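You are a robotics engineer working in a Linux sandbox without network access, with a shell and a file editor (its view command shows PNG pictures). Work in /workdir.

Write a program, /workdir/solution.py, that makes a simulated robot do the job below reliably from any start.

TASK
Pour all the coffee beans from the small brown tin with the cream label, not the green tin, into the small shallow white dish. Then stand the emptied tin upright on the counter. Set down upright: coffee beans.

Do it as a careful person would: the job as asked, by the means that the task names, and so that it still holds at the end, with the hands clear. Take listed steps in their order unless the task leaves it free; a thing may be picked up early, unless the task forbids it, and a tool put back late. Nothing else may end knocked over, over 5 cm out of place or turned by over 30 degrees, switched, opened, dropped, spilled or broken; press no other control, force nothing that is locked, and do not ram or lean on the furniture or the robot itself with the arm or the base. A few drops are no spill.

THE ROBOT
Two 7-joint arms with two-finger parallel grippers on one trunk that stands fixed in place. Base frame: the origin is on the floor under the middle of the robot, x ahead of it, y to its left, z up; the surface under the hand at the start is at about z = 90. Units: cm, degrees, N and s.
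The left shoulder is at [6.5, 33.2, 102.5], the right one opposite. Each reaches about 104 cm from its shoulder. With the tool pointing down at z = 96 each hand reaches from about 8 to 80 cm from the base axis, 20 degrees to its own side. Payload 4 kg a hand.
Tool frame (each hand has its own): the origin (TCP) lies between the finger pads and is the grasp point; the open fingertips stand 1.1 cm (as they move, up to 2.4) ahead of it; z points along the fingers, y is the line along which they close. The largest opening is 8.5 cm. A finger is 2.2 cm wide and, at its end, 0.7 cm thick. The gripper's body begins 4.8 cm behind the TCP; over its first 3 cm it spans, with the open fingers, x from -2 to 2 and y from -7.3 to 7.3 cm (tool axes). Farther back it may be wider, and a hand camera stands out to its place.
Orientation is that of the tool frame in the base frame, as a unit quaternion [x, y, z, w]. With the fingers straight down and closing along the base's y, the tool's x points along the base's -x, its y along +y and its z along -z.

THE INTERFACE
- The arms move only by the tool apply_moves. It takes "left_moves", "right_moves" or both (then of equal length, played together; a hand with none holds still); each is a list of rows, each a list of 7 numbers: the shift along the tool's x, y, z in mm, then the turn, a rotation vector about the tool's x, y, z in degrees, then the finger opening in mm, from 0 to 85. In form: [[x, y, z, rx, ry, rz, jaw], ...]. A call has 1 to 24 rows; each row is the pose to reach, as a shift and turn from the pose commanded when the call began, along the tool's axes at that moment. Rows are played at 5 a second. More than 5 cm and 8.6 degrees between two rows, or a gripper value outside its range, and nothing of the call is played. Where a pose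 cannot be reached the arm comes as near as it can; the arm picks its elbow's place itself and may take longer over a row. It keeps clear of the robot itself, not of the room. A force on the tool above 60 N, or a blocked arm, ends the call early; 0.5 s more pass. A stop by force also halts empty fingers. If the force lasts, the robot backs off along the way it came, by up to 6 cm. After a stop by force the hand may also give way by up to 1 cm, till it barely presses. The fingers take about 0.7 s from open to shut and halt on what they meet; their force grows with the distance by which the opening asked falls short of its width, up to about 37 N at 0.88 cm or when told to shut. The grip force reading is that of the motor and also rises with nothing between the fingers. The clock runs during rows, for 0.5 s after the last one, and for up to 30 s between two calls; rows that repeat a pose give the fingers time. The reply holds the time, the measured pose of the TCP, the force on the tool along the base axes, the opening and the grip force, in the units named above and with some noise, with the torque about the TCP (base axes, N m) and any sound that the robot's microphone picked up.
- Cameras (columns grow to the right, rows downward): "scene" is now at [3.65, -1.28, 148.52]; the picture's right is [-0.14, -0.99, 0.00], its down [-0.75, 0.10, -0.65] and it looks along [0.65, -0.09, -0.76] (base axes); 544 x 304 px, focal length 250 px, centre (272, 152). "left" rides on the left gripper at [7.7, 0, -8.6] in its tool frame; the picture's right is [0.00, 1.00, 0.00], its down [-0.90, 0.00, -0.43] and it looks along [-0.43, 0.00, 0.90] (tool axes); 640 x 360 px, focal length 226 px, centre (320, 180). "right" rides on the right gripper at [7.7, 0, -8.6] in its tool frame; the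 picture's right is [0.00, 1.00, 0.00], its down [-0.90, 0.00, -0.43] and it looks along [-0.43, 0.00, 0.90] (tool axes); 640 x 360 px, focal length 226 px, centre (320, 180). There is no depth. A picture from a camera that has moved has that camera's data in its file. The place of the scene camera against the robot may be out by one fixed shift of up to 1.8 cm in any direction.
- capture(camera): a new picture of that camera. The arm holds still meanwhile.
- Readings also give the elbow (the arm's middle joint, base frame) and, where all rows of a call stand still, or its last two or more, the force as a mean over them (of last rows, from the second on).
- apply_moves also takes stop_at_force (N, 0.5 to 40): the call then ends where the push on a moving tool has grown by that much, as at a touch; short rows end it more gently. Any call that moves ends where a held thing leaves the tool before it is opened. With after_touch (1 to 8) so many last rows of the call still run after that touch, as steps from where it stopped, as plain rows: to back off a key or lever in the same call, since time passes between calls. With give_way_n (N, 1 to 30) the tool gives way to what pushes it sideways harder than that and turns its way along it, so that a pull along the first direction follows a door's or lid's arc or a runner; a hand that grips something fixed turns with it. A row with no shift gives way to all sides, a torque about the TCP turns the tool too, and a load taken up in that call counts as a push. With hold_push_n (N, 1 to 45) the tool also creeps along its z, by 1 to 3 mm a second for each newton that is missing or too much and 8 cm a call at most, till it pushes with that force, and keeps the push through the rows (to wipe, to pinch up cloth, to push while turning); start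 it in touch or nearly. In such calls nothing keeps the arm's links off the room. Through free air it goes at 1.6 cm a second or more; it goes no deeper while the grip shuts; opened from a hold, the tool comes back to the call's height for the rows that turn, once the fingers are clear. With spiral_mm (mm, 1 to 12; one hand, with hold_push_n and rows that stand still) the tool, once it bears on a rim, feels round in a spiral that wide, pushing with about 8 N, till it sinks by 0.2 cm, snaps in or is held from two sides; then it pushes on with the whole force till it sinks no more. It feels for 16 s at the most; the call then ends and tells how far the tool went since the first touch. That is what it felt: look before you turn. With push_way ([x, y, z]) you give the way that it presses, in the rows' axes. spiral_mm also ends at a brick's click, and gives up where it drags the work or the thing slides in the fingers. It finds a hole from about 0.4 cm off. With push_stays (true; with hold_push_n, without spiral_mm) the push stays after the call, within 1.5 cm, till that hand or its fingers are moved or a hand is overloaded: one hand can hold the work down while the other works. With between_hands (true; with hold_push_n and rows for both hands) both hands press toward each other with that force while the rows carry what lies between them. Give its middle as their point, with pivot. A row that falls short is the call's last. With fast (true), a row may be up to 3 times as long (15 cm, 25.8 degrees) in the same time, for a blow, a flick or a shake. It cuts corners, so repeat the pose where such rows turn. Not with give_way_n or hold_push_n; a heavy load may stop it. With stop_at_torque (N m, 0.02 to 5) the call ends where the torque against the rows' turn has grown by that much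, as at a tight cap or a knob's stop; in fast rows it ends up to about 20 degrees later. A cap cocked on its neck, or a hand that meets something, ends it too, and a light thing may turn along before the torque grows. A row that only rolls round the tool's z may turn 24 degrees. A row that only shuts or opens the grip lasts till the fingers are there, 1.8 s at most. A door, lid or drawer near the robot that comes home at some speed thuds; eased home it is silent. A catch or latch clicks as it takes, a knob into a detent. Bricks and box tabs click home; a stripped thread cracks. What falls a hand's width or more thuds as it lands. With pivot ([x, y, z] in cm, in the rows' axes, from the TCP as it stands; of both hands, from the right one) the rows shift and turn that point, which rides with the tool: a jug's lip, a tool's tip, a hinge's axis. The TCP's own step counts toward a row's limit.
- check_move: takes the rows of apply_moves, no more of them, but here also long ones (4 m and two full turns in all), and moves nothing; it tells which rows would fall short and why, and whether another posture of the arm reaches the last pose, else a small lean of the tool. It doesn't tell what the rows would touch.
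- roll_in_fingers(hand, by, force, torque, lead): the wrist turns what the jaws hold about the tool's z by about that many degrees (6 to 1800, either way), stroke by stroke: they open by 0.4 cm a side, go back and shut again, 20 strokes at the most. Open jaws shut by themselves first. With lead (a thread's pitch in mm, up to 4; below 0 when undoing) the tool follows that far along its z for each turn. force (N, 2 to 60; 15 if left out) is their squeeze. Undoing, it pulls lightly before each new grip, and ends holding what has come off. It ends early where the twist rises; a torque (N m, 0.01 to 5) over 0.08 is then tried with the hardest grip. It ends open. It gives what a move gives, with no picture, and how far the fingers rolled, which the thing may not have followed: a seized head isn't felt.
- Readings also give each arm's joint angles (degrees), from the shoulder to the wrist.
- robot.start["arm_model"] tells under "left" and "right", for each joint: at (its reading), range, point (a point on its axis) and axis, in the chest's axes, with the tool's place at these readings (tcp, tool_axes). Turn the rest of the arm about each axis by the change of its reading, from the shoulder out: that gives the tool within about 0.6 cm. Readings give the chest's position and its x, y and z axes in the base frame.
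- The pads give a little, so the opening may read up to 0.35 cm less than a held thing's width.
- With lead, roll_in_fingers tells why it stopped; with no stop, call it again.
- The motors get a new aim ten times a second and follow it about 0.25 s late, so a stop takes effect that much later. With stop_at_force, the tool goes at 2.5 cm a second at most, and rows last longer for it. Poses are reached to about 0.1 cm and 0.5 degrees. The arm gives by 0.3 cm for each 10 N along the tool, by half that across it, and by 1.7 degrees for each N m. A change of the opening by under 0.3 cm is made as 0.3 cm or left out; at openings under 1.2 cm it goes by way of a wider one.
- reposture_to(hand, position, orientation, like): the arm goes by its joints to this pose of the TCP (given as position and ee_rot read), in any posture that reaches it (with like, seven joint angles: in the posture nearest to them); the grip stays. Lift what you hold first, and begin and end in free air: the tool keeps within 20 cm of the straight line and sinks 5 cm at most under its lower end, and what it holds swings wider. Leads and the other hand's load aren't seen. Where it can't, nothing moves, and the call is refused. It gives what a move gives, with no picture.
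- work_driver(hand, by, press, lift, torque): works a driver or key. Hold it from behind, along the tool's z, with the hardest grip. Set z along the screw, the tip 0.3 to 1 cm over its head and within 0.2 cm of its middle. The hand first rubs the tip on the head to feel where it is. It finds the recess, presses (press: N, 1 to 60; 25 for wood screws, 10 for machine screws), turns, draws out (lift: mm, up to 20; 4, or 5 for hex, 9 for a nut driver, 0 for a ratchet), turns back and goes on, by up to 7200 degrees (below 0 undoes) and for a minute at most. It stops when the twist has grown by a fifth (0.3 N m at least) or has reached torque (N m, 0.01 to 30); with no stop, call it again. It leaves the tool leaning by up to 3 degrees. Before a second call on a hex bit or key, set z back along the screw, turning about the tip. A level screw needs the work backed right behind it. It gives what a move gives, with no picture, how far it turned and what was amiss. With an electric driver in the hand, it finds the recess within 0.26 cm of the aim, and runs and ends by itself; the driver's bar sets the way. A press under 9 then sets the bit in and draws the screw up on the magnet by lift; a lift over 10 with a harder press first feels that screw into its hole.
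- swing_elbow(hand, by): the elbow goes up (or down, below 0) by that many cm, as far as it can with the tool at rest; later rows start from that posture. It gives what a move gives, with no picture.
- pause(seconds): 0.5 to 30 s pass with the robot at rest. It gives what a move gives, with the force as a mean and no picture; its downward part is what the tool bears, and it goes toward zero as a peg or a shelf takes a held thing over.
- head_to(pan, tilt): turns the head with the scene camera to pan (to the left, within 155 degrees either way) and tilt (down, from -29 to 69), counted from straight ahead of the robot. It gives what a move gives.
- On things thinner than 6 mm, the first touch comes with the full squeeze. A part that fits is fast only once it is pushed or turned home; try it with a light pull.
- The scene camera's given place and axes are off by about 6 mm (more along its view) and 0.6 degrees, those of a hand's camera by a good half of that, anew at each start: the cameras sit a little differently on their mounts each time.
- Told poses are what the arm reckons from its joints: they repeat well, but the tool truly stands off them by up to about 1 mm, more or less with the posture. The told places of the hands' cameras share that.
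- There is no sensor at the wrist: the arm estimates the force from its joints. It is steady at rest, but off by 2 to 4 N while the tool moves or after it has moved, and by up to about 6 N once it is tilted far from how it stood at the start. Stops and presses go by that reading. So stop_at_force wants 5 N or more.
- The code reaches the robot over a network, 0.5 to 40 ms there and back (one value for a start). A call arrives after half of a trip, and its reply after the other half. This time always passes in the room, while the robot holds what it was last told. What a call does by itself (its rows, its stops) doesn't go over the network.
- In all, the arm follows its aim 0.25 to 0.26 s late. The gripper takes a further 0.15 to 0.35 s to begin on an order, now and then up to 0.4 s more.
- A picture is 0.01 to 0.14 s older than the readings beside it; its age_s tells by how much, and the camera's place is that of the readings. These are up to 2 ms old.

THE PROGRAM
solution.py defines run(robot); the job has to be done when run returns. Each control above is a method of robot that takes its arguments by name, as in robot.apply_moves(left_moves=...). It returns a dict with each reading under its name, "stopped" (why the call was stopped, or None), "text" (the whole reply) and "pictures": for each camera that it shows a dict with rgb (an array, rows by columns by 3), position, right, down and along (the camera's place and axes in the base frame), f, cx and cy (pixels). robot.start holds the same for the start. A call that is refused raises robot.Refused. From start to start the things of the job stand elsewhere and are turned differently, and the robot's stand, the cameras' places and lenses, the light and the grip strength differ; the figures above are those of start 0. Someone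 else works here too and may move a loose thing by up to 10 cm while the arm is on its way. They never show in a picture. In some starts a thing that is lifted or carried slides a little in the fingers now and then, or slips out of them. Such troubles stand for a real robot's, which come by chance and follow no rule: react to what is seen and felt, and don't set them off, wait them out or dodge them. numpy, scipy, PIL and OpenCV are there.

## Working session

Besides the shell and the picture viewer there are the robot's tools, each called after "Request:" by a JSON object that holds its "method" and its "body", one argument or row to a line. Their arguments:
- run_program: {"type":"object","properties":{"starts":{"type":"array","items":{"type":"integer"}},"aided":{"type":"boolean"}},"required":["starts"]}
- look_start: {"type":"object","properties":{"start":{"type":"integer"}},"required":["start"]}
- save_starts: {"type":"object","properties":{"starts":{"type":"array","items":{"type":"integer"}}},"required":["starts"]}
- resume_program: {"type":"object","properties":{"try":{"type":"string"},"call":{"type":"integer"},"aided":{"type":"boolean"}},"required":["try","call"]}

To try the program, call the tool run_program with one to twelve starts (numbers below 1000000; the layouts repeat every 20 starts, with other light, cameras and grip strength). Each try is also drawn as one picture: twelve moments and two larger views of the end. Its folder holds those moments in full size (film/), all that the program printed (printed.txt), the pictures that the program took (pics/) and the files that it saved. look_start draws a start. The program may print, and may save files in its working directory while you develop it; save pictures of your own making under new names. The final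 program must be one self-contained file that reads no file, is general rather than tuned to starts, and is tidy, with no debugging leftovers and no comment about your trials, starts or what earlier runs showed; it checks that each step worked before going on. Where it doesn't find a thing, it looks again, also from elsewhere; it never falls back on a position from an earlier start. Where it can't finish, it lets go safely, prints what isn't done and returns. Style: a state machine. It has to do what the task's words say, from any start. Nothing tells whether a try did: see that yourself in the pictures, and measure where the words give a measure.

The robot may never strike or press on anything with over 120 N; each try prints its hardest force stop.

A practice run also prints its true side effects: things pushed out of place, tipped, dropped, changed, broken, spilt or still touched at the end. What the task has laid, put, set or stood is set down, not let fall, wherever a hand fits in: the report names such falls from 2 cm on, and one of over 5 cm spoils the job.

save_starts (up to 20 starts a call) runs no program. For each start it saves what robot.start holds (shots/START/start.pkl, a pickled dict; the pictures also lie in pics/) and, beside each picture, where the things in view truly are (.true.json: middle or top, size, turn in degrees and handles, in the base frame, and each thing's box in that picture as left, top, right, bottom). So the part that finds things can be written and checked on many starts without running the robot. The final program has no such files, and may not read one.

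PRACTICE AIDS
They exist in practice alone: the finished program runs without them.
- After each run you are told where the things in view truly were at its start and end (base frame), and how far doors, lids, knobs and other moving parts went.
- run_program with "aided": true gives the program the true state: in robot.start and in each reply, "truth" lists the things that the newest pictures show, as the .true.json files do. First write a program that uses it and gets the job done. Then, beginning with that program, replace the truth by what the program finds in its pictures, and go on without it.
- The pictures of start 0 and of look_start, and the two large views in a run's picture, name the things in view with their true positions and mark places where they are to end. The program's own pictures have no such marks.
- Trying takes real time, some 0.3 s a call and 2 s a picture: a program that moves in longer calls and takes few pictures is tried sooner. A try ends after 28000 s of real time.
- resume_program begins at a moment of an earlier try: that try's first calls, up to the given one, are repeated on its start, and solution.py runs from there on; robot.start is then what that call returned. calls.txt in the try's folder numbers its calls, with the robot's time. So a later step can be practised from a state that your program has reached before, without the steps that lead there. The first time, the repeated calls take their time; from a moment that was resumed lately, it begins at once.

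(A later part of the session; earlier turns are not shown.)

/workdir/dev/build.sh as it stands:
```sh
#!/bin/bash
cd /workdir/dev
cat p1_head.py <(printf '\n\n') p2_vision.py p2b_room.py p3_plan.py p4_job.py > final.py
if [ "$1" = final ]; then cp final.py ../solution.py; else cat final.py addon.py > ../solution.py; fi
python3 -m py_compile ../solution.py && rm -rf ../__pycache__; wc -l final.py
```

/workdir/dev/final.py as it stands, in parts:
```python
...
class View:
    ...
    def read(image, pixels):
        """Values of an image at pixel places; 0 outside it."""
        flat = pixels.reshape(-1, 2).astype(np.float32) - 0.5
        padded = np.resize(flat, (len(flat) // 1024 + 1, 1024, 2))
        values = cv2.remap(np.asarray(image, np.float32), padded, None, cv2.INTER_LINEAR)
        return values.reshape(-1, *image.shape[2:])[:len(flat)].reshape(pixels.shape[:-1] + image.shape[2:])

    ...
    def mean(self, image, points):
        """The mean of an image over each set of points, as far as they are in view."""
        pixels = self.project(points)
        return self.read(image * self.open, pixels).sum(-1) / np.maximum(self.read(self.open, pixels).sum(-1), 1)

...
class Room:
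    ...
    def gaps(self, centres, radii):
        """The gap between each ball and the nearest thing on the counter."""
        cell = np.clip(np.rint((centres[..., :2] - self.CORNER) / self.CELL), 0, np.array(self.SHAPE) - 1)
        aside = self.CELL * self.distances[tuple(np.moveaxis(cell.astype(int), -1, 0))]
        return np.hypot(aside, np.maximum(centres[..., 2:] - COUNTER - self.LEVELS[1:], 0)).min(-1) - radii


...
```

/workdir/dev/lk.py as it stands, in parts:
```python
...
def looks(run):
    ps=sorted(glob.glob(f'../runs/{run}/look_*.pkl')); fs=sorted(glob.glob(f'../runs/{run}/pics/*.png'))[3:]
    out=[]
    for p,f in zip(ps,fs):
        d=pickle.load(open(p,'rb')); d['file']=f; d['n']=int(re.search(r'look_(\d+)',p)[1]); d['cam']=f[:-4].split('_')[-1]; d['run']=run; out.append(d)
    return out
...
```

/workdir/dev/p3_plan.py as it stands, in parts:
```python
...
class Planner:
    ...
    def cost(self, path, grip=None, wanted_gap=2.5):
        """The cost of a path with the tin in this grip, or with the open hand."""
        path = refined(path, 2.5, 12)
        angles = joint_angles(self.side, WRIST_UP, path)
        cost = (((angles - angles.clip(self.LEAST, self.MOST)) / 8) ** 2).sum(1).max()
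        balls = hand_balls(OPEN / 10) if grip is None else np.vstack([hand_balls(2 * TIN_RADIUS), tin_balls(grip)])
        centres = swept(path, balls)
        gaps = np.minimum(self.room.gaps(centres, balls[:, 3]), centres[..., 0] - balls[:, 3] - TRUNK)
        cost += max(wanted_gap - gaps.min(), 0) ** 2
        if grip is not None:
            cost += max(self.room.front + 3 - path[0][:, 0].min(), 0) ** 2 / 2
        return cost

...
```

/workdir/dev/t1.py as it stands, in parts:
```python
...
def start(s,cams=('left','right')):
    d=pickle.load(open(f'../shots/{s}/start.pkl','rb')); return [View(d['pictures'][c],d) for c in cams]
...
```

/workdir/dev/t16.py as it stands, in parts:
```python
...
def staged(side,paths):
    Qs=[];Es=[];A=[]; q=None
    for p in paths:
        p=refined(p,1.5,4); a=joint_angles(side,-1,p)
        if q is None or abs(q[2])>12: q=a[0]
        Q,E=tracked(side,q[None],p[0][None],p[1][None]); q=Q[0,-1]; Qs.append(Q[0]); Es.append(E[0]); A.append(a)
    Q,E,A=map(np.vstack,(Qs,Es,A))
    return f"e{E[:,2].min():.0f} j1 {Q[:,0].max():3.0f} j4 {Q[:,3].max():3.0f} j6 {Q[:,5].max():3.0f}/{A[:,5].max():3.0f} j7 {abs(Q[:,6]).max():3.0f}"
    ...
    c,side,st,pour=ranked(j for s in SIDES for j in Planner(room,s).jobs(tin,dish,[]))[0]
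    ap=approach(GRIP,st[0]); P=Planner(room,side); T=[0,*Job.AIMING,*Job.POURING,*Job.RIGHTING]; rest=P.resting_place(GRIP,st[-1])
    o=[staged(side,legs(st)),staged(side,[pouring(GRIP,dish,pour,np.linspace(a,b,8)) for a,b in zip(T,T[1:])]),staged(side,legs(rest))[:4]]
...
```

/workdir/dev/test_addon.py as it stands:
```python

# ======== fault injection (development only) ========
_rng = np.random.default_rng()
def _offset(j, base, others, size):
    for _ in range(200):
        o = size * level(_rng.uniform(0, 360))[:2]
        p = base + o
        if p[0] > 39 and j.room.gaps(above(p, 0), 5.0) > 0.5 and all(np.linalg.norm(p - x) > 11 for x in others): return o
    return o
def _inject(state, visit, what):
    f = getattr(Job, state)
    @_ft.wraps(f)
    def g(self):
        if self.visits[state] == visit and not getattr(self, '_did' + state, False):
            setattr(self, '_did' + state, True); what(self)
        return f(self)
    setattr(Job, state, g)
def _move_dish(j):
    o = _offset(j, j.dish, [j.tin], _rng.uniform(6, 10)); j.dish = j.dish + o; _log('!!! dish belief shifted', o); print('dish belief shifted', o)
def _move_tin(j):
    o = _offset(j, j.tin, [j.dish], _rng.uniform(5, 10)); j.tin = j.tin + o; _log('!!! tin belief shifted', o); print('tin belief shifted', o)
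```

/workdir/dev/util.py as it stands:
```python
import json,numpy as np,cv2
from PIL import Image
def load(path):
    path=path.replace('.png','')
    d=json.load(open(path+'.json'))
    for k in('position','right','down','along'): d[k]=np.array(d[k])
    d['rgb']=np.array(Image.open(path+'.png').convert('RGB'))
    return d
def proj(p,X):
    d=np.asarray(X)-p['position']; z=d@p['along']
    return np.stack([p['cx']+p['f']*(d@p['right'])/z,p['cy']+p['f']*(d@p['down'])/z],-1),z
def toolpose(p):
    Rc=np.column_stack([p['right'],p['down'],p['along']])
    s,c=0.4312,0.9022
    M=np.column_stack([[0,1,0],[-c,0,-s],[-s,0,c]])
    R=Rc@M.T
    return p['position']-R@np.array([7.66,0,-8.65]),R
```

```bash
cd /workdir/dev; grep -vE "find_grip" ../runs/015_start28/log.txt | cut -c1-170 | sed -n 18,175p; python3 - <<'E'
from lk import *
for d in looks('015_start28'):
    t=d['truth'].get('ground coffee tin'); print(d['n'],d['state'],d['tilt'],t['centre'],t['tilt'],end=' | ')
E
```

```text
   costs 10.2r 10.5r 12.1l 12.1l 17.5r 17.6r 19.1l 19.1l 23.1r 23.2r 23.3r 23.4r 23.7l 23.7l 23.8l 23.8l
== get_ready
  #8 rep l 34.8 [35.98, 55.98, 121.97] F [-2  0  0] w 8.51 q [-61   7   5  77 -35 101  96] e 144 
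  #9 rep r 44.6 [65.31, 4.62, 108.04] F [3 0 2] w 8.51 q [  56   50   -2   58 -109  -81   74] e 129 
   plan right [ 72.05   0.71 -30.  ] [ 69.42   2.16 -35.56] [ 56.78 -11.39 -70.  ] [ -70. -145.]
== reach
  #11 look right coff [71.8, 1.0, 93.5] t0 butt [47.2, -18.0, 91.2] t0
      find_dish [ 47.25 -18.04] 0.42
      find_tin [71.96  0.71] 0.93
  #12 app r 49.8 [65.22, 4.64, 97.0] F [4 0 1] w 8.51 q [  56   58   -2   64 -106  -76   61] e 125 
  #13 look right coff [71.8, 1.0, 93.5] t0 butt [47.2, -18.0, 91.2] t0
      find_dish [ 45.86 -18.99] 0.0
      find_tin [72.04  0.59] 0.83
  #14 app r 53.7 [71.73, 0.72, 94.01] F [2 0 2] w 8.51 q [  50   61    1   62 -104  -69   62] e 123 
== grasp
  #15 app r 55.8 [71.71, 0.77, 94.05] F [3 1 1] w 6.73 q [  50   61    1   62 -104  -69   62] e 123 
  #16 look right coff [71.7, 0.8, 93.5] t0 butt [47.2, -18.0, 91.2] t0
   grip [ 2.69  0.   -0.68 22.  ] bias [ 0.09  0.03 -0.22  0.  ]
== lift
  #17 app r 57.3 [71.72, 0.7, 97.59] F [ 4  1 -1] w 6.73 q [  50   58    0   61 -105  -71   65] e 125 
  #18 look right coff [71.8, 0.7, 97.1] t0 butt [47.2, -18.0, 91.2] t0
      find_dish [ 45.86 -18.99] 0.0
   plan right [ 72.05   0.52 -29.92] [ 69.42   2.06 -35.58] [ 56.78 -11.39 -70.  ] [ -70. -145.]
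  #20 app r 59.1 [71.77, 0.66, 98.59] F [ 3  1 -1] w 6.73 q [  49   57    0   61 -105  -71   66] e 125 
  #21 app r 60.6 [71.78, 0.66, 98.59] F [3 1 0] w 8.04 q [  49   57    0   61 -105  -71   66] e 125 
  #22 app r 62.9 [71.72, 0.78, 98.76] F [2 3 3] w 0.36 q [  50   57    0   61 -105  -71   66] e 125 
== carry
  #23 app r 63.8 [69.51, 2.07, 98.66] F [ 9  1 16] w 0.32 q [  52   61    0   53 -108  -80   67] e 123 
== let_go
  #24 app r 66.2 [69.51, 2.11, 98.67] F [1 0 0] w 8.51 q [  52   61    0   53 -108  -80   67] e 123 
  #25 app r 67.9 [63.28, 6.36, 100.25] F [3 1 0] w 8.51 q [  58   60   -2   52 -110  -87   68] e 124 
  #26 app r 69.2 [63.33, 6.39, 108.0] F [2 2 0] w 8.51 q [  58   56   -3   45 -110  -91   77] e 126 
== verify
  #27 look right coff [69.3, -2.1, 93.5] t0 butt [47.2, -18.0, 91.2] t0
      find_dish [ 47.49 -18.19] 0.8
      find_tin [69.44 -2.51] 0.88
== plan
   costs 18.5r 18.6r 20.3r 20.3r 20.5l 20.6l 21.4l 21.4l 23.0r 23.0r 23.1r 23.1r 23.7l 23.7l 28.2l 28.2l
== get_ready
  #28 rep r 72.6 [62.72, 1.35, 108.03] F [2 0 1] w 8.51 q [  56   45   -2   70 -108  -79   68] e 132 
   plan right [ 69.44  -2.51 -30.  ] [ 58.18  -7.05 -58.65] [ 56.91 -11.59 -70.  ] [ -70. -145.]
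== reach
  #30 look right coff [69.3, -2.1, 93.5] t0 butt [47.2, -18.0, 91.2] t0
      find_dish [ 47.05 -18.3 ] 0.37
      find_tin [69.52 -2.4 ] 0.91
  #31 app r 77.7 [62.8, 1.46, 97.02] F [2 0 2] w 8.51 q [  57   53    0   75 -106  -74   55] e 128 
  #32 look right coff [69.3, -2.1, 93.5] t0 butt [47.2, -18.0, 91.2] t0
      find_dish [ 47.46 -17.01] 0.3
      find_tin [69.63 -2.51] 0.67
  #33 app r 81.8 [69.38, -2.34, 94.05] F [2 2 1] w 8.51 q [  50   56    1   73 -102  -68   55] e 126 
== grasp
  #34 app r 83.9 [69.3, -2.28, 94.07] F [2 2 0] w 6.59 q [  50   56    2   74 -102  -68   54] e 126 
  #35 look right coff [69.3, -2.3, 93.5] t0 butt [47.2, -18.0, 91.2] t0
   grip [ 2.69  0.   -0.63 22.  ] bias [ 0.41 -0.08 -0.49  0.  ]
== lift
  #36 app r 85.4 [69.29, -2.29, 97.61] F [ 3  2 -2] w 6.59 q [  50   53    1   73 -103  -69   59] e 128 
  #37 look right coff [69.3, -2.3, 97.0] t1 butt [47.2, -18.0, 91.2] t0
      find_dish [ 45.99 -19.19] 0.0
   plan right [ 69.66  -2.5  -29.89] [ 58.28  -7.05 -58.63] [ 56.91 -11.59 -70.  ] [ -70. -145.]
== carry
  #39 app r 87.7 [63.67, -4.39, 97.52] F [ 3  2 -1] w 6.59 q [  53   56    0   67 -112  -83   57] e 126 
  #40 look right coff [63.6, -4.4, 97.0] t1 butt [47.2, -18.0, 91.2] t0
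      find_dish [ 47.35 -18.45] 0.71
  #41 app r 89.8 [58.06, -6.77, 97.58] F [ 3  2 -3] w 6.59 q [  54   58    0   62 -121  -96   54] e 125 
  #42 look right coff [58.1, -6.8, 97.0] t1 butt [47.2, -18.0, 91.2] t0
      find_dish [ 47.15 -18.42] 0.5
  #43 app r 91.5 [56.79, -11.18, 97.58] F [ 1  4 -4] w 6.59 q [  51   59    3   60 -126 -102   52] e 124 
  #44 look right coff [56.8, -11.2, 97.0] t0 butt [47.2, -18.0, 91.2] t0
      find_dish [ 45.39 -18.92] 0.48
!!! dish belief shifted [ 6.57 -5.16]
== aim
  #45 app r 95.5 [61.18, -17.8, 99.43] F [ 2  0 -4] w 6.59 q [  48   44    7   84 -119  -76   16] e 133 
  #46 look right coff [61.5, -17.6, 99.0] t35 butt [47.2, -18.0, 91.2] t0
      find_dish [ 47.05 -18.55] 0.45
  #47 app r 98.1 [59.03, -19.37, 98.95] F [ 2  3 -2] w 6.59 q [  53   38   12  103 -108  -64  -22] e 136 
  #48 look right coff [59.4, -19.1, 98.7] t60 butt [47.2, -18.0, 91.2] t0
      find_dish [ 47.05 -18.55] 0.4
  #49 look left coff [59.5, -19.1, 98.7] t60 butt [47.2, -18.0, 91.2] t0
      find_dish [ 47.32 -15.93] 0.39
  #50 look scene coff [59.5, -19.1, 98.7] t60 butt [47.2, -18.0, 91.2] t0
      find_dish [ 47.74 -17.81] 0.68
== right
  #51 app r 101.0 [61.29, -17.86, 99.35] F [ 1  3 -2] w 6.59 q [  48   44    7   84 -119  -76   16] e 133 
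  #52 look right coff [61.6, -17.7, 98.9] t35 butt [47.2, -18.0, 91.2] t0
      find_dish [ 47.05 -18.55] 0.45
  #53 app r 104.0 [63.38, -16.31, 97.91] F [1 2 1] w 6.59 q [  44   60    4   57 -123  -96   57] e 124 
  #54 look right coff [63.4, -16.3, 97.4] t1 butt [47.2, -18.0, 91.2] t0
      find_dish [ 46.13 -22.2 ] 0.47
== set_down
  #55 app r 106.2 [60.22, -10.45, 97.17] F [ 3  2 -2] w 6.59 q [  52   56    3   69 -119  -90   54] e 126 
  #56 look right coff [60.2, -10.5, 96.6] t1 butt [47.2, -18.0, 91.2] t0
      find_dish [ 47.62 -18.25] 0.51
  #57 app r 108.1 [57.2, -4.29, 97.72] F [ 4  1 -2] w 6.59 q [  58   51    0   77 -115  -86   50] e 129 
  #58 look right coff [57.2, -4.3, 97.1] t1 butt [47.2, -18.0, 91.2] t0
      find_dish [ 47.18 -18.4 ] 0.75
== lower
  #59 app r 109.5 [57.2, -4.33, 97.66] F [ 4  1 -2] w 6.59 q [  58   52    0   77 -115  -86   50] e 129 
  #60 app r 113.6 [57.21, -4.34, 94.06] F [2 1 0] w 6.59 q [  58   55    0   78 -114  -84   47] e 127 stopped in row 18 (right hand): the force on the tool changed by as 
== let_go
  #61 app r 115.3 [57.21, -4.33, 94.07] F [2 1 0] w 8.51 q [  58   55    0   78 -114  -84   47] e 127 
  #62 app r 117.1 [52.17, 0.57, 96.86] F [3 2 1] w 8.51 q [  63   54   -2   72 -117  -92   49] e 127 
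  #63 app r 118.8 [52.13, 0.63, 108.05] F [ 3  1 -2] w 8.51 q [  63   46   -3   66 -116  -99   62] e 132 
== verify
  #64 look right coff [57.2, -4.3, 93.5] t0 butt [47.2, -18.0, 91.2] t0
      find_dish [ 47.09 -18.55] 0.78
      find_tin [57.36 -4.63] 1.0
== plan
   costs 1.6r 1.8l 1.8l 1.9l 1.9l 1.9l 1.9l 2.0l 2.0l 2.1r 2.1r 2.2r 2.2r 2.7r 2.8r 2.8r
== get_ready
  #65 rep r 123.3 [49.56, -4.63, 108.05] F [ 2 -2  3] w 8.51 q [ 61  15  -1 123 -85 -56  45] e 143 
   plan right [57.36 -4.63  0.  ] [ 56.93  -8.29 -34.53] [ 56.51 -11.95 -70.  ] [ -70. -145.]
== reach
  #67 look right coff [57.2, -4.3, 93.5] t0 butt [47.2, -18.0, 91.2] t0
      find_dish [ 45.59 -19.55] 0.0
      find_tin [57.43 -4.33] 0.95
  #68 app r 128.4 [49.67, -4.37, 96.98] F [ 1 -1  3] w 8.51 q [ 62  32  -1 129 -71 -61  20] e 138 
  #69 look right coff [57.2, -4.3, 93.5] t0 butt [47.2, -18.0, 91.2] t0
      find_dish [ 47.68 -18.23] 0.66
      find_tin [57.7  -4.42] 0.86
  #70 app r 132.4 [57.35, -4.4, 94.08] F [2 0 3] w 8.51 q [ 53  38   2 123 -59 -56  17] e 135 
== grasp
  #71 app r 134.7 [57.33, -4.36, 94.09] F [2 0 3] w 6.69 q [ 53  38   2 123 -60 -56  17] e 135 
  #72 look right coff [57.2, -4.4, 93.5] t0 butt [47.2, -18.0, 91.2] t0
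   grip [ 2.65  0.   -0.68 22.  ] bias [ 0.38 -0.14 -0.6   0.  ]
== lift
  #73 app r 136.2 [57.31, -4.44, 97.55] F [ 0 -1  1] w 6.69 q [ 54  33   3 122 -63 -53  23] e 138 
  #74 look right coff [57.2, -4.4, 97.0] t0 butt [47.2, -18.0, 91.2] t0
      find_dish [ 45.59 -19.55] 0.0
   plan right [57.68 -4.44  0.1 ] [ 57.09  -8.2  -34.49] [ 56.51 -11.95 -70.  ] [ -70. -145.]
== carry
  #76 app r 138.3 [57.02, -6.21, 97.55] F [2 0 0] w 6.69 q [ 59  38   4 111 -89 -60  34] e 136 
  #77 look right coff [56.9, -6.2, 97.0] t0 butt [47.2, -18.0, 91.2] t0
      find_dish [ 47.55 -18.31] 0.37
  #78 app r 140.2 [56.79, -8.01, 97.66] F [ 2  2 -1] w 6.69 q [  59   43    4   96 -107  -72   44] e 133 
  #79 look right coff [56.7, -7.9, 97.1] t0 butt [47.2, -18.0, 91.2] t0
      find_dish [ 47.24 -18.4 ] 0.52
  #80 app r 142.2 [56.56, -9.77, 97.55] F [ 3  2 -3] w 6.69 q [  57   50    5   79 -120  -86   49] e 129 
  #81 look right coff [56.5, -9.6, 97.0] t0 butt [47.2, -18.0, 91.2] t0
      find_dish [ 47.22 -18.51] 0.57
  #82 app r 144.1 [56.44, -11.5, 97.66] F [ 2  3 -4] w 6.69 q [  53   58    7   61 -129 -100   53] e 125 
  #83 look right coff [56.4, -11.4, 97.1] t0 butt [47.2, -18.0, 91.2] t0
      find_dish [ 45.33 -19.4 ] 0.51
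== aim
  #84 app r 147.0 [54.28, -13.0, 99.49] F [ 4  2 -2] w 6.69 q [  59   43   11   87 -125  -80   13] e 133 
  #85 look right coff [54.5, -12.7, 99.0] t35 butt [47.2, -18.0, 91.2] t0
      find_dish [ 46.85 -18.56] 0.59
  #86 app r 149.4 [52.01, -14.6, 98.98] F [ 2  1 -2] w 6.69 q [  66   38   15  105 -116  -69  -23] e 136 
  #87 look right coff [52.4, -14.2, 98.7] t60 butt [47.2, -18.0, 91.2] t0
      find_dish [ 46.94 -18.6 ] 0.57
== pour
  #88 app r 154.0 [50.93, -15.32, 97.9] F [ 1  1 -2] w 6.69 q [  72   40   19  115 -106  -65  -56] e 135 
  #89 look right coff [51.4, -14.9, 97.8] t80 butt [47.2, -18.0, 91.2] t0
      find_dish [ 46.83 -18.67] 0.53
  #90 swi r 155.7 [50.93, -15.28, 97.92] F [ 2  1 -2] w 6.69 q [  66   39   10  115 -104  -71  -57] e 135  right hand out of reach, approached as far as the arm can: row 
  #91 app r 159.8 [49.81, -16.09, 98.47] F [ 4  2 -2] w 6.69 q [ 70  42  12 122 -97 -73 -88] e 134 
  #92 look right coff [50.2, -15.6, 98.6] t100 butt [47.2, -18.0, 91.2] t0
      find_dish [ 47.05 -18.48] 0.64
  #93 app r 162.7 [49.13, -16.62, 98.78] F [ 2  1 -1] w 6.69 q [  73   45   14  125  -95  -75 -103] e 132 
3 survey 0 [70.0, -9.0, 94.0] 0 | 4 survey 0 [70.0, -9.0, 94.0] 0 | 7 verify 0 [70.0, -9.0, 94.0] 0 | 11 reach 0 [70.0, -9.0, 94.0] 0 | 13 reach 0 [70.0, -9.0, 94.0] 0 | 16 grasp 0 [70.0, -9.0, 94.0] 0 | 18 lift 0 [70.0, -9.0, 94.0] 0 | 27 verify 0 [69.9, -9.4, 94.0] 0 | 30 reach 0 [69.9, -9.4, 94.0] 0 | 32 reach 0 [69.9, -9.4, 94.0] 0 | 35 grasp 0 [70.3, -9.8, 94.0] 0 | 37 lift 0 [70.4, -10.0, 94.0] 0 | 40 carry 0 [70.2, -10.1, 94.0] 0 | 42 carry 0 [70.2, -10.1, 94.0] 0 | 44 carry 0 [70.2, -10.1, 94.0] 0 | 46 aim 35 [70.2, -10.1, 94.0] 0 | 48 aim 60 [70.2, -10.1, 94.0] 0 | 49 aim 60 [70.2, -10.1, 94.0] 0 | 50 aim 60 [70.2, -10.1, 94.0]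 0 | 52 right 35 [70.2, -10.1, 94.0] 0 | 54 right 0 [70.2, -10.1, 94.0] 0 | 56 set_down 0 [68.2, -3.7, 93.4] 87 | 58 set_down 0 [68.4, -2.8, 93.4] 87 | 64 verify 0 [68.4, -2.8, 93.4] 87 | 67 reach 0 [68.4, -2.8, 93.4] 87 | 69 reach 0 [68.4, -2.8, 93.4] 87 | 72 grasp 0 [68.4, -2.8, 93.4] 87 | 74 lift 0 [68.4, -2.8, 93.4] 87 | 77 carry 0 [68.4, -2.8, 93.4] 87 | 79 carry 0 [68.4, -2.8, 93.4] 87 | 81 carry 0 [68.4, -2.8, 93.4] 87 | 83 carry 0 [68.4, -2.8, 93.4] 87 | 85 aim 35 [68.4, -2.8, 93.4] 87 | 87 aim 60 [68.4, -2.8, 93.4] 87 | 89 pour 80 [68.4, -2.8, 93.4] 87 | 92 pour 100 [68.4, -2.8, 93.4] 87 | 94 pour 110 [68.4, -2.8, 93.4] 87 | 96 pour 120 [68.4, -2.8, 93.4] 87 | 98 pour 130 [68.4, -2.8, 93.4] 87 | 101 right 95 [68.4, -2.8, 93.4] 87 | 103 right 65 [68.4, -2.8, 93.4] 87 | 105 right 35 [68.4, -2.8, 93.4] 87 | 107 right 0 [68.4, -2.8, 93.4] 87 | 109 set_down 0 [68.4, -2.8, 93.4] 87 | 111 set_down 0 [68.4, -2.8, 93.4] 87 | 117 verify 0 [68.4, -2.8, 93.4] 87 | 
```

```bash
cd /workdir/dev; (python3 t16.py 0 > /tmp/a0.txt & python3 t16.py 1 > /tmp/a1.txt; wait); python3 - <<'E'
s=open('p3_plan.py').read()
s=s.replace('''        cost += max(wanted_gap - gaps.min(), 0) ** 2
''','''        tightness = np.maximum(wanted_gap - gaps.min(1), 0) ** 2
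        cost += tightness.max() + tightness.mean()
''')
open('p3_plan.py','w').write(s)
E
./build.sh; sed -i 's/resting_place(GRIP,st\[-1\])/resting_place(GRIP,st[-1],False)/; s/abs(q\[2\])>12/abs(q[2])>15/' t16.py; cat /tmp/a0.txt | tail -3
```

```text
984 final.pyTraceback (most recent call last):
  File "/workdir/dev/t16.py", line 16, in <module>
    ap=approach(GRIP,st[0]); P=Planner(room,side); T=[0,*Job.AIMING,*Job.POURING,*Job.RIGHTING]; rest=P.resting_place(GRIP,st[-1])
                                                                                                      ~~~~~~~~~~~~~~~^^^^^^^^^^^^^
TypeError: Planner.resting_place() missing 1 required positional argument: 'urgent'
Traceback (most recent call last):
  File "/workdir/dev/t16.py", line 16, in <module>
    ap=approach(GRIP,st[0]); P=Planner(room,side); T=[0,*Job.AIMING,*Job.POURING,*Job.RIGHTING]; rest=P.resting_place(GRIP,st[-1])
                                                                                                      ~~~~~~~~~~~~~~~^^^^^^^^^^^^^
TypeError: Planner.resting_place() missing 1 required positional argument: 'urgent'
```

```bash
cd /workdir/dev; (python3 t16.py 0 > /tmp/b0.txt & python3 t16.py 1 > /tmp/b1.txt; wait); cat /tmp/b0.txt /tmp/b1.txt | sort -n
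```

```text
 0 l c 1.5 h -60> -50 s-68 lip3.8 gaps 2.7 2.8 | e134 j1  -9 j4 132 j6 -53/-58 j7  39 | e132 j1  78 j4 135 j6 -31/-31 j7 140 | e138
 1 l c 2.1 h -90> -70 s-68 lip3.8 gaps 2.8 2.0 | e134 j1  -0 j4 115 j6 -55/-59 j7  37 | e132 j1  72 j4 135 j6 -20/-31 j7 134 | e134
 2 l c 2.5 h -10>-100 s-75 lip4.5 gaps 2.7 2.9 | e129 j1  39 j4 122 j6 -37/-43 j7  51 | e129 j1   9 j4 141 j6 -55/-59 j7 141 | e129
 3 l c 1.9 h -80> -90 s-68 lip3.8 gaps 2.2 2.8 | e131 j1   3 j4 104 j6 -66/-70 j7  51 | e131 j1  55 j4 138 j6 -29/-36 j7 130 | e131
 4 l c 2.2 h -80> -80 s-75 lip4.5 gaps 3.7 2.7 | e132 j1  12 j4 106 j6 -46/-54 j7  45 | e130 j1  68 j4 123 j6 -20/-33 j7 128 | e133
 5 l c 2.4 h -90> -90 s-75 lip4.5 gaps 2.9 2.3 | e129 j1  21 j4 103 j6 -52/-57 j7  58 | e129 j1  67 j4 117 j6 -16/-32 j7 132 | e129
 6 l c 4.3 h-110> -60 s 85 lip5.9 gaps 2.8 2.1 | e135 j1  61 j4 127 j6 -39/-39 j7  31 | e125 j1  85 j4 115 j6 -32/-37 j7 141 | e130
 7 l c 1.6 h -80> -80 s-68 lip3.8 gaps 3.8 2.8 | e131 j1  -1 j4 101 j6 -59/-64 j7  46 | e132 j1  63 j4 135 j6 -27/-32 j7 135 | e133
 8 r c10.7 h -30> -70 s-75 lip4.5 gaps 0.6 0.5 | e122 j1  56 j4  61 j6 -71/-71 j7  65 | e124 j1  74 j4 127 j6 -70/-76 j7 128 | e124
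 9 l c 3.1 h -20>-100 s-85 lip5.9 gaps 3.4 3.3 | e130 j1  40 j4 118 j6 -34/-39 j7  50 | e127 j1   4 j4 129 j6 -64/-68 j7 134 | e130
10 r c 8.4 h -30> -20 s-68 lip3.8 gaps 1.1 0.6 | e121 j1  66 j4  56 j6 -71/-71 j7  69 | e123 j1  83 j4 126 j6 -13/-37 j7 132 | e123
11 l c 1.6 h  20>  70 s 75 lip4.5 gaps 2.6 2.3 | e125 j1  47 j4 100 j6 -57/-57 j7  53 | e125 j1  64 j4 131 j6 -66/-71 j7 134 | e125
12 l c 1.5 h -70> -70 s-68 lip3.8 gaps 2.4 2.1 | e134 j1  -5 j4 108 j6 -57/-61 j7  38 | e132 j1  61 j4 135 j6 -23/-31 j7 131 | e135
13 l c 5.3 h  30>  70 s 85 lip5.9 gaps 1.5 1.3 | e128 j1  53 j4  99 j6 -66/-66 j7  45 | e127 j1  79 j4 116 j6 -81/-87 j7 118 | e128
14 r c 6.1 h -30> -80 s-75 lip4.5 gaps 1.5 0.9 | e125 j1  58 j4  67 j6 -72/-72 j7  63 | e126 j1  70 j4 129 j6 -72/-78 j7 130 | e126
15 l c 3.1 h  30> -40 s-68 lip3.8 gaps 2.1 2.0 | e138 j1  23 j4 141 j6 -53/-53 j7  24 | e132 j1  69 j4 137 j6 -32/-32 j7 141 | e139
16 l c 2.0 h -90> -80 s-75 lip4.5 gaps 5.1 2.5 | e132 j1  15 j4 100 j6 -49/-54 j7  45 | e130 j1  68 j4 123 j6 -20/-33 j7 128 | e133
17 r c12.7 h -30>  90 s 68 lip3.8 gaps 0.4 0.5 | e126 j1  53 j4 117 j6 -37/-40 j7  62 | e132 j1  76 j4 131 j6 -22/-30 j7 137 | e132
18 l c 1.3 h -40> -50 s-68 lip3.8 gaps 2.4 3.0 | e135 j1  -8 j4 128 j6 -51/-51 j7  35 | e132 j1  74 j4 136 j6 -28/-31 j7 140 | e138
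19 r c 9.7 h -10> -40 s-68 lip3.8 gaps 0.6 0.6 | e123 j1  62 j4  81 j6 -51/-51 j7  61 | e123 j1  63 j4 137 j6 -47/-51 j7 135 | e123
```

```bash
cd /workdir/dev; ./build.sh; cat test_addon.py >> ../solution.py; cat >> ../solution.py <<'E'
_run0 = run
def run(robot):
    y = robot.start['truth']
    tin = [t for t in y if t['name'] == 'coffee bean cup'][0]['centre']
    if tin[0] > 66:
        def _refuse(j): j.body.robot.apply_moves(left_moves=[[0, 0, 900, 0, 0, 0, 85]])
        _inject('pour', 1, _refuse)
    else:
        globals()['find_dish'] = lambda view, near=None: (np.array([50.0, 0.0]), 0.1)
    _run0(robot)
E
```

```text
984 final.py
```

Request:
{"method": "run_program", "body": {
  "starts": [48,32],
  "aided": true
}}

```text
start 48: the program ran to its end; ended at 126 s after 64 calls; force stops 0; side effects: none; picture: runs/016_start48/film.png
truly, at the start (base frame, cm): coffee bean cup middle [71.8, 1.0, 93.5], turned -18.0 degrees; butter dish middle [47.2, -18.0, 91.2], turned -84.0 degrees; main counter top [72.5, 45.0, 90.0], turned 180.0 degrees; waffle iron switch middle [72.0, 61.5, 92.8], turned to -8.0 degrees (shut -8.0, open 8.0); waffle iron lid middle [83.7, 59.0, 98.9], turned to -0.0 degrees (shut 0.0, open 100.0); toaster browning dial middle [70.2, 83.0, 93.8], turned to 100.0 degrees (shut 0.0, open 250.0); waffle iron middle [83.9, 59.0, 94.3], turned -90.0 degrees
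truly, at the end (base frame, cm): coffee bean cup middle [56.6, -5.3, 93.5], turned -46.0 degrees; butter dish middle [47.2, -18.0, 91.2], turned -84.0 degrees; main counter top [72.5, 45.0, 90.0], turned 180.0 degrees; ground coffee tin middle [70.0, -9.0, 94.0], turned -90.0 degrees; orange half middle [69.5, 16.5, 91.7], turned 180.0 degrees; teaspoon middle [67.0, -22.0, 90.4], turned -176.0 degrees; orange half middle [77.6, 18.8, 91.7], turned 180.0 degrees; coffee mill crank middle [89.0, -6.5, 111.1], turned to 0.0 degrees (shut 0.0, open 360.0); tea drawer middle [65.3, -13.9, 74.5], slid to 0.0 (shut 0.0, open 42.1); grounds cup middle [88.5, 0.0, 94.6], turned -90.0 degrees; coffee mill middle [90.0, 0.0, 105.2], turned -90.0 degrees; orange half middle [85.5, 15.5, 91.7], turned 180.0 degrees; coffee filter basket middle [82.8, -28.0, 112.7], turned -90.0 degrees; coffee carafe middle [80.6, -28.0, 100.0], turned 180.0 degrees
truly, parts that move: waffle iron switch turns from -8 (shut) to 8 (open) degrees: -8 at the start, -8 to -8 on the way, -8 at the end; waffle iron lid turns from 0 (shut) to 100 (open) degrees: -0 at the start, -0 to -0 on the way, -0 at the end; toaster browning dial turns from 0 (shut) to 250 (open) degrees: 100 at the start, 100 to 100 on the way, 100 at the end; coffee mill crank turns from 0 (shut) to 360 (open) degrees: 0 at the start, 0 to 0 on the way, 0 at the end; tea drawer slides from 0 (shut) to 421 (open) mm: 0 at the start, 0 to 0 on the way, 0 at the end; coffee maker shower arm turns from 0 (shut) to 80 (open) degrees: 0 at the start, 0 to 0 on the way, 0 at the end; citrus press lever turns from 0 (shut) to 100 (open) degrees: 100 at the start, 100 to 100 on the way, 100 at the end; coffee maker switch turns from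 -8 (shut) to 8 (open) degrees: -8 at the start, -8 to -8 on the way, -8 at the end
Not done: the tin wasn't seen to be empty; no beans were seen in the dish; a move was refused (row 1 steps farther than a row can; nothing moved).
surve inspe verif plan get_r reach grasp lift set_d lower let_g verif plan get_r reach grasp lift carry aim give_ right set_d lower let_g verif repor

start 32: the program ran to its end; ended at 40 s after 12 calls; force stops 0; side effects: none; picture: runs/016_start32/film.png
truly, at the start (base frame, cm): coffee bean cup middle [58.4, 23.1, 93.5], turned -70.0 degrees; butter dish middle [52.5, -1.4, 91.2], turned 115.0 degrees; main counter top [72.5, 50.0, 90.0], turned 180.0 degrees; orange half middle [69.5, 21.5, 91.7], turned 180.0 degrees; ground coffee tin middle [70.0, -4.0, 94.0], turned -90.0 degrees; teaspoon middle [67.0, -17.0, 90.4], turned -176.0 degrees
truly, at the end (base frame, cm): coffee bean cup middle [58.4, 23.1, 93.5], turned -70.0 degrees; butter dish middle [52.5, -1.4, 91.2], turned 115.0 degrees; main counter top [72.5, 50.0, 90.0], turned 180.0 degrees
truly, parts that move: coffee maker shower arm turns from 0 (shut) to 80 (open) degrees: 0 at the start, 0 to 0 on the way, 0 at the end; coffee maker switch turns from -8 (shut) to 8 (open) degrees: -8 at the start, -8 to -8 on the way, -8 at the end
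Not done: the tin wasn't seen to be empty; no beans were seen in the dish; the tin wasn't seen to stand on the counter; the dish wasn't found.
surve surve surve give_ repor
```

```bash
cd /workdir/dev; ./build.sh
```

```text
984 final.py
```

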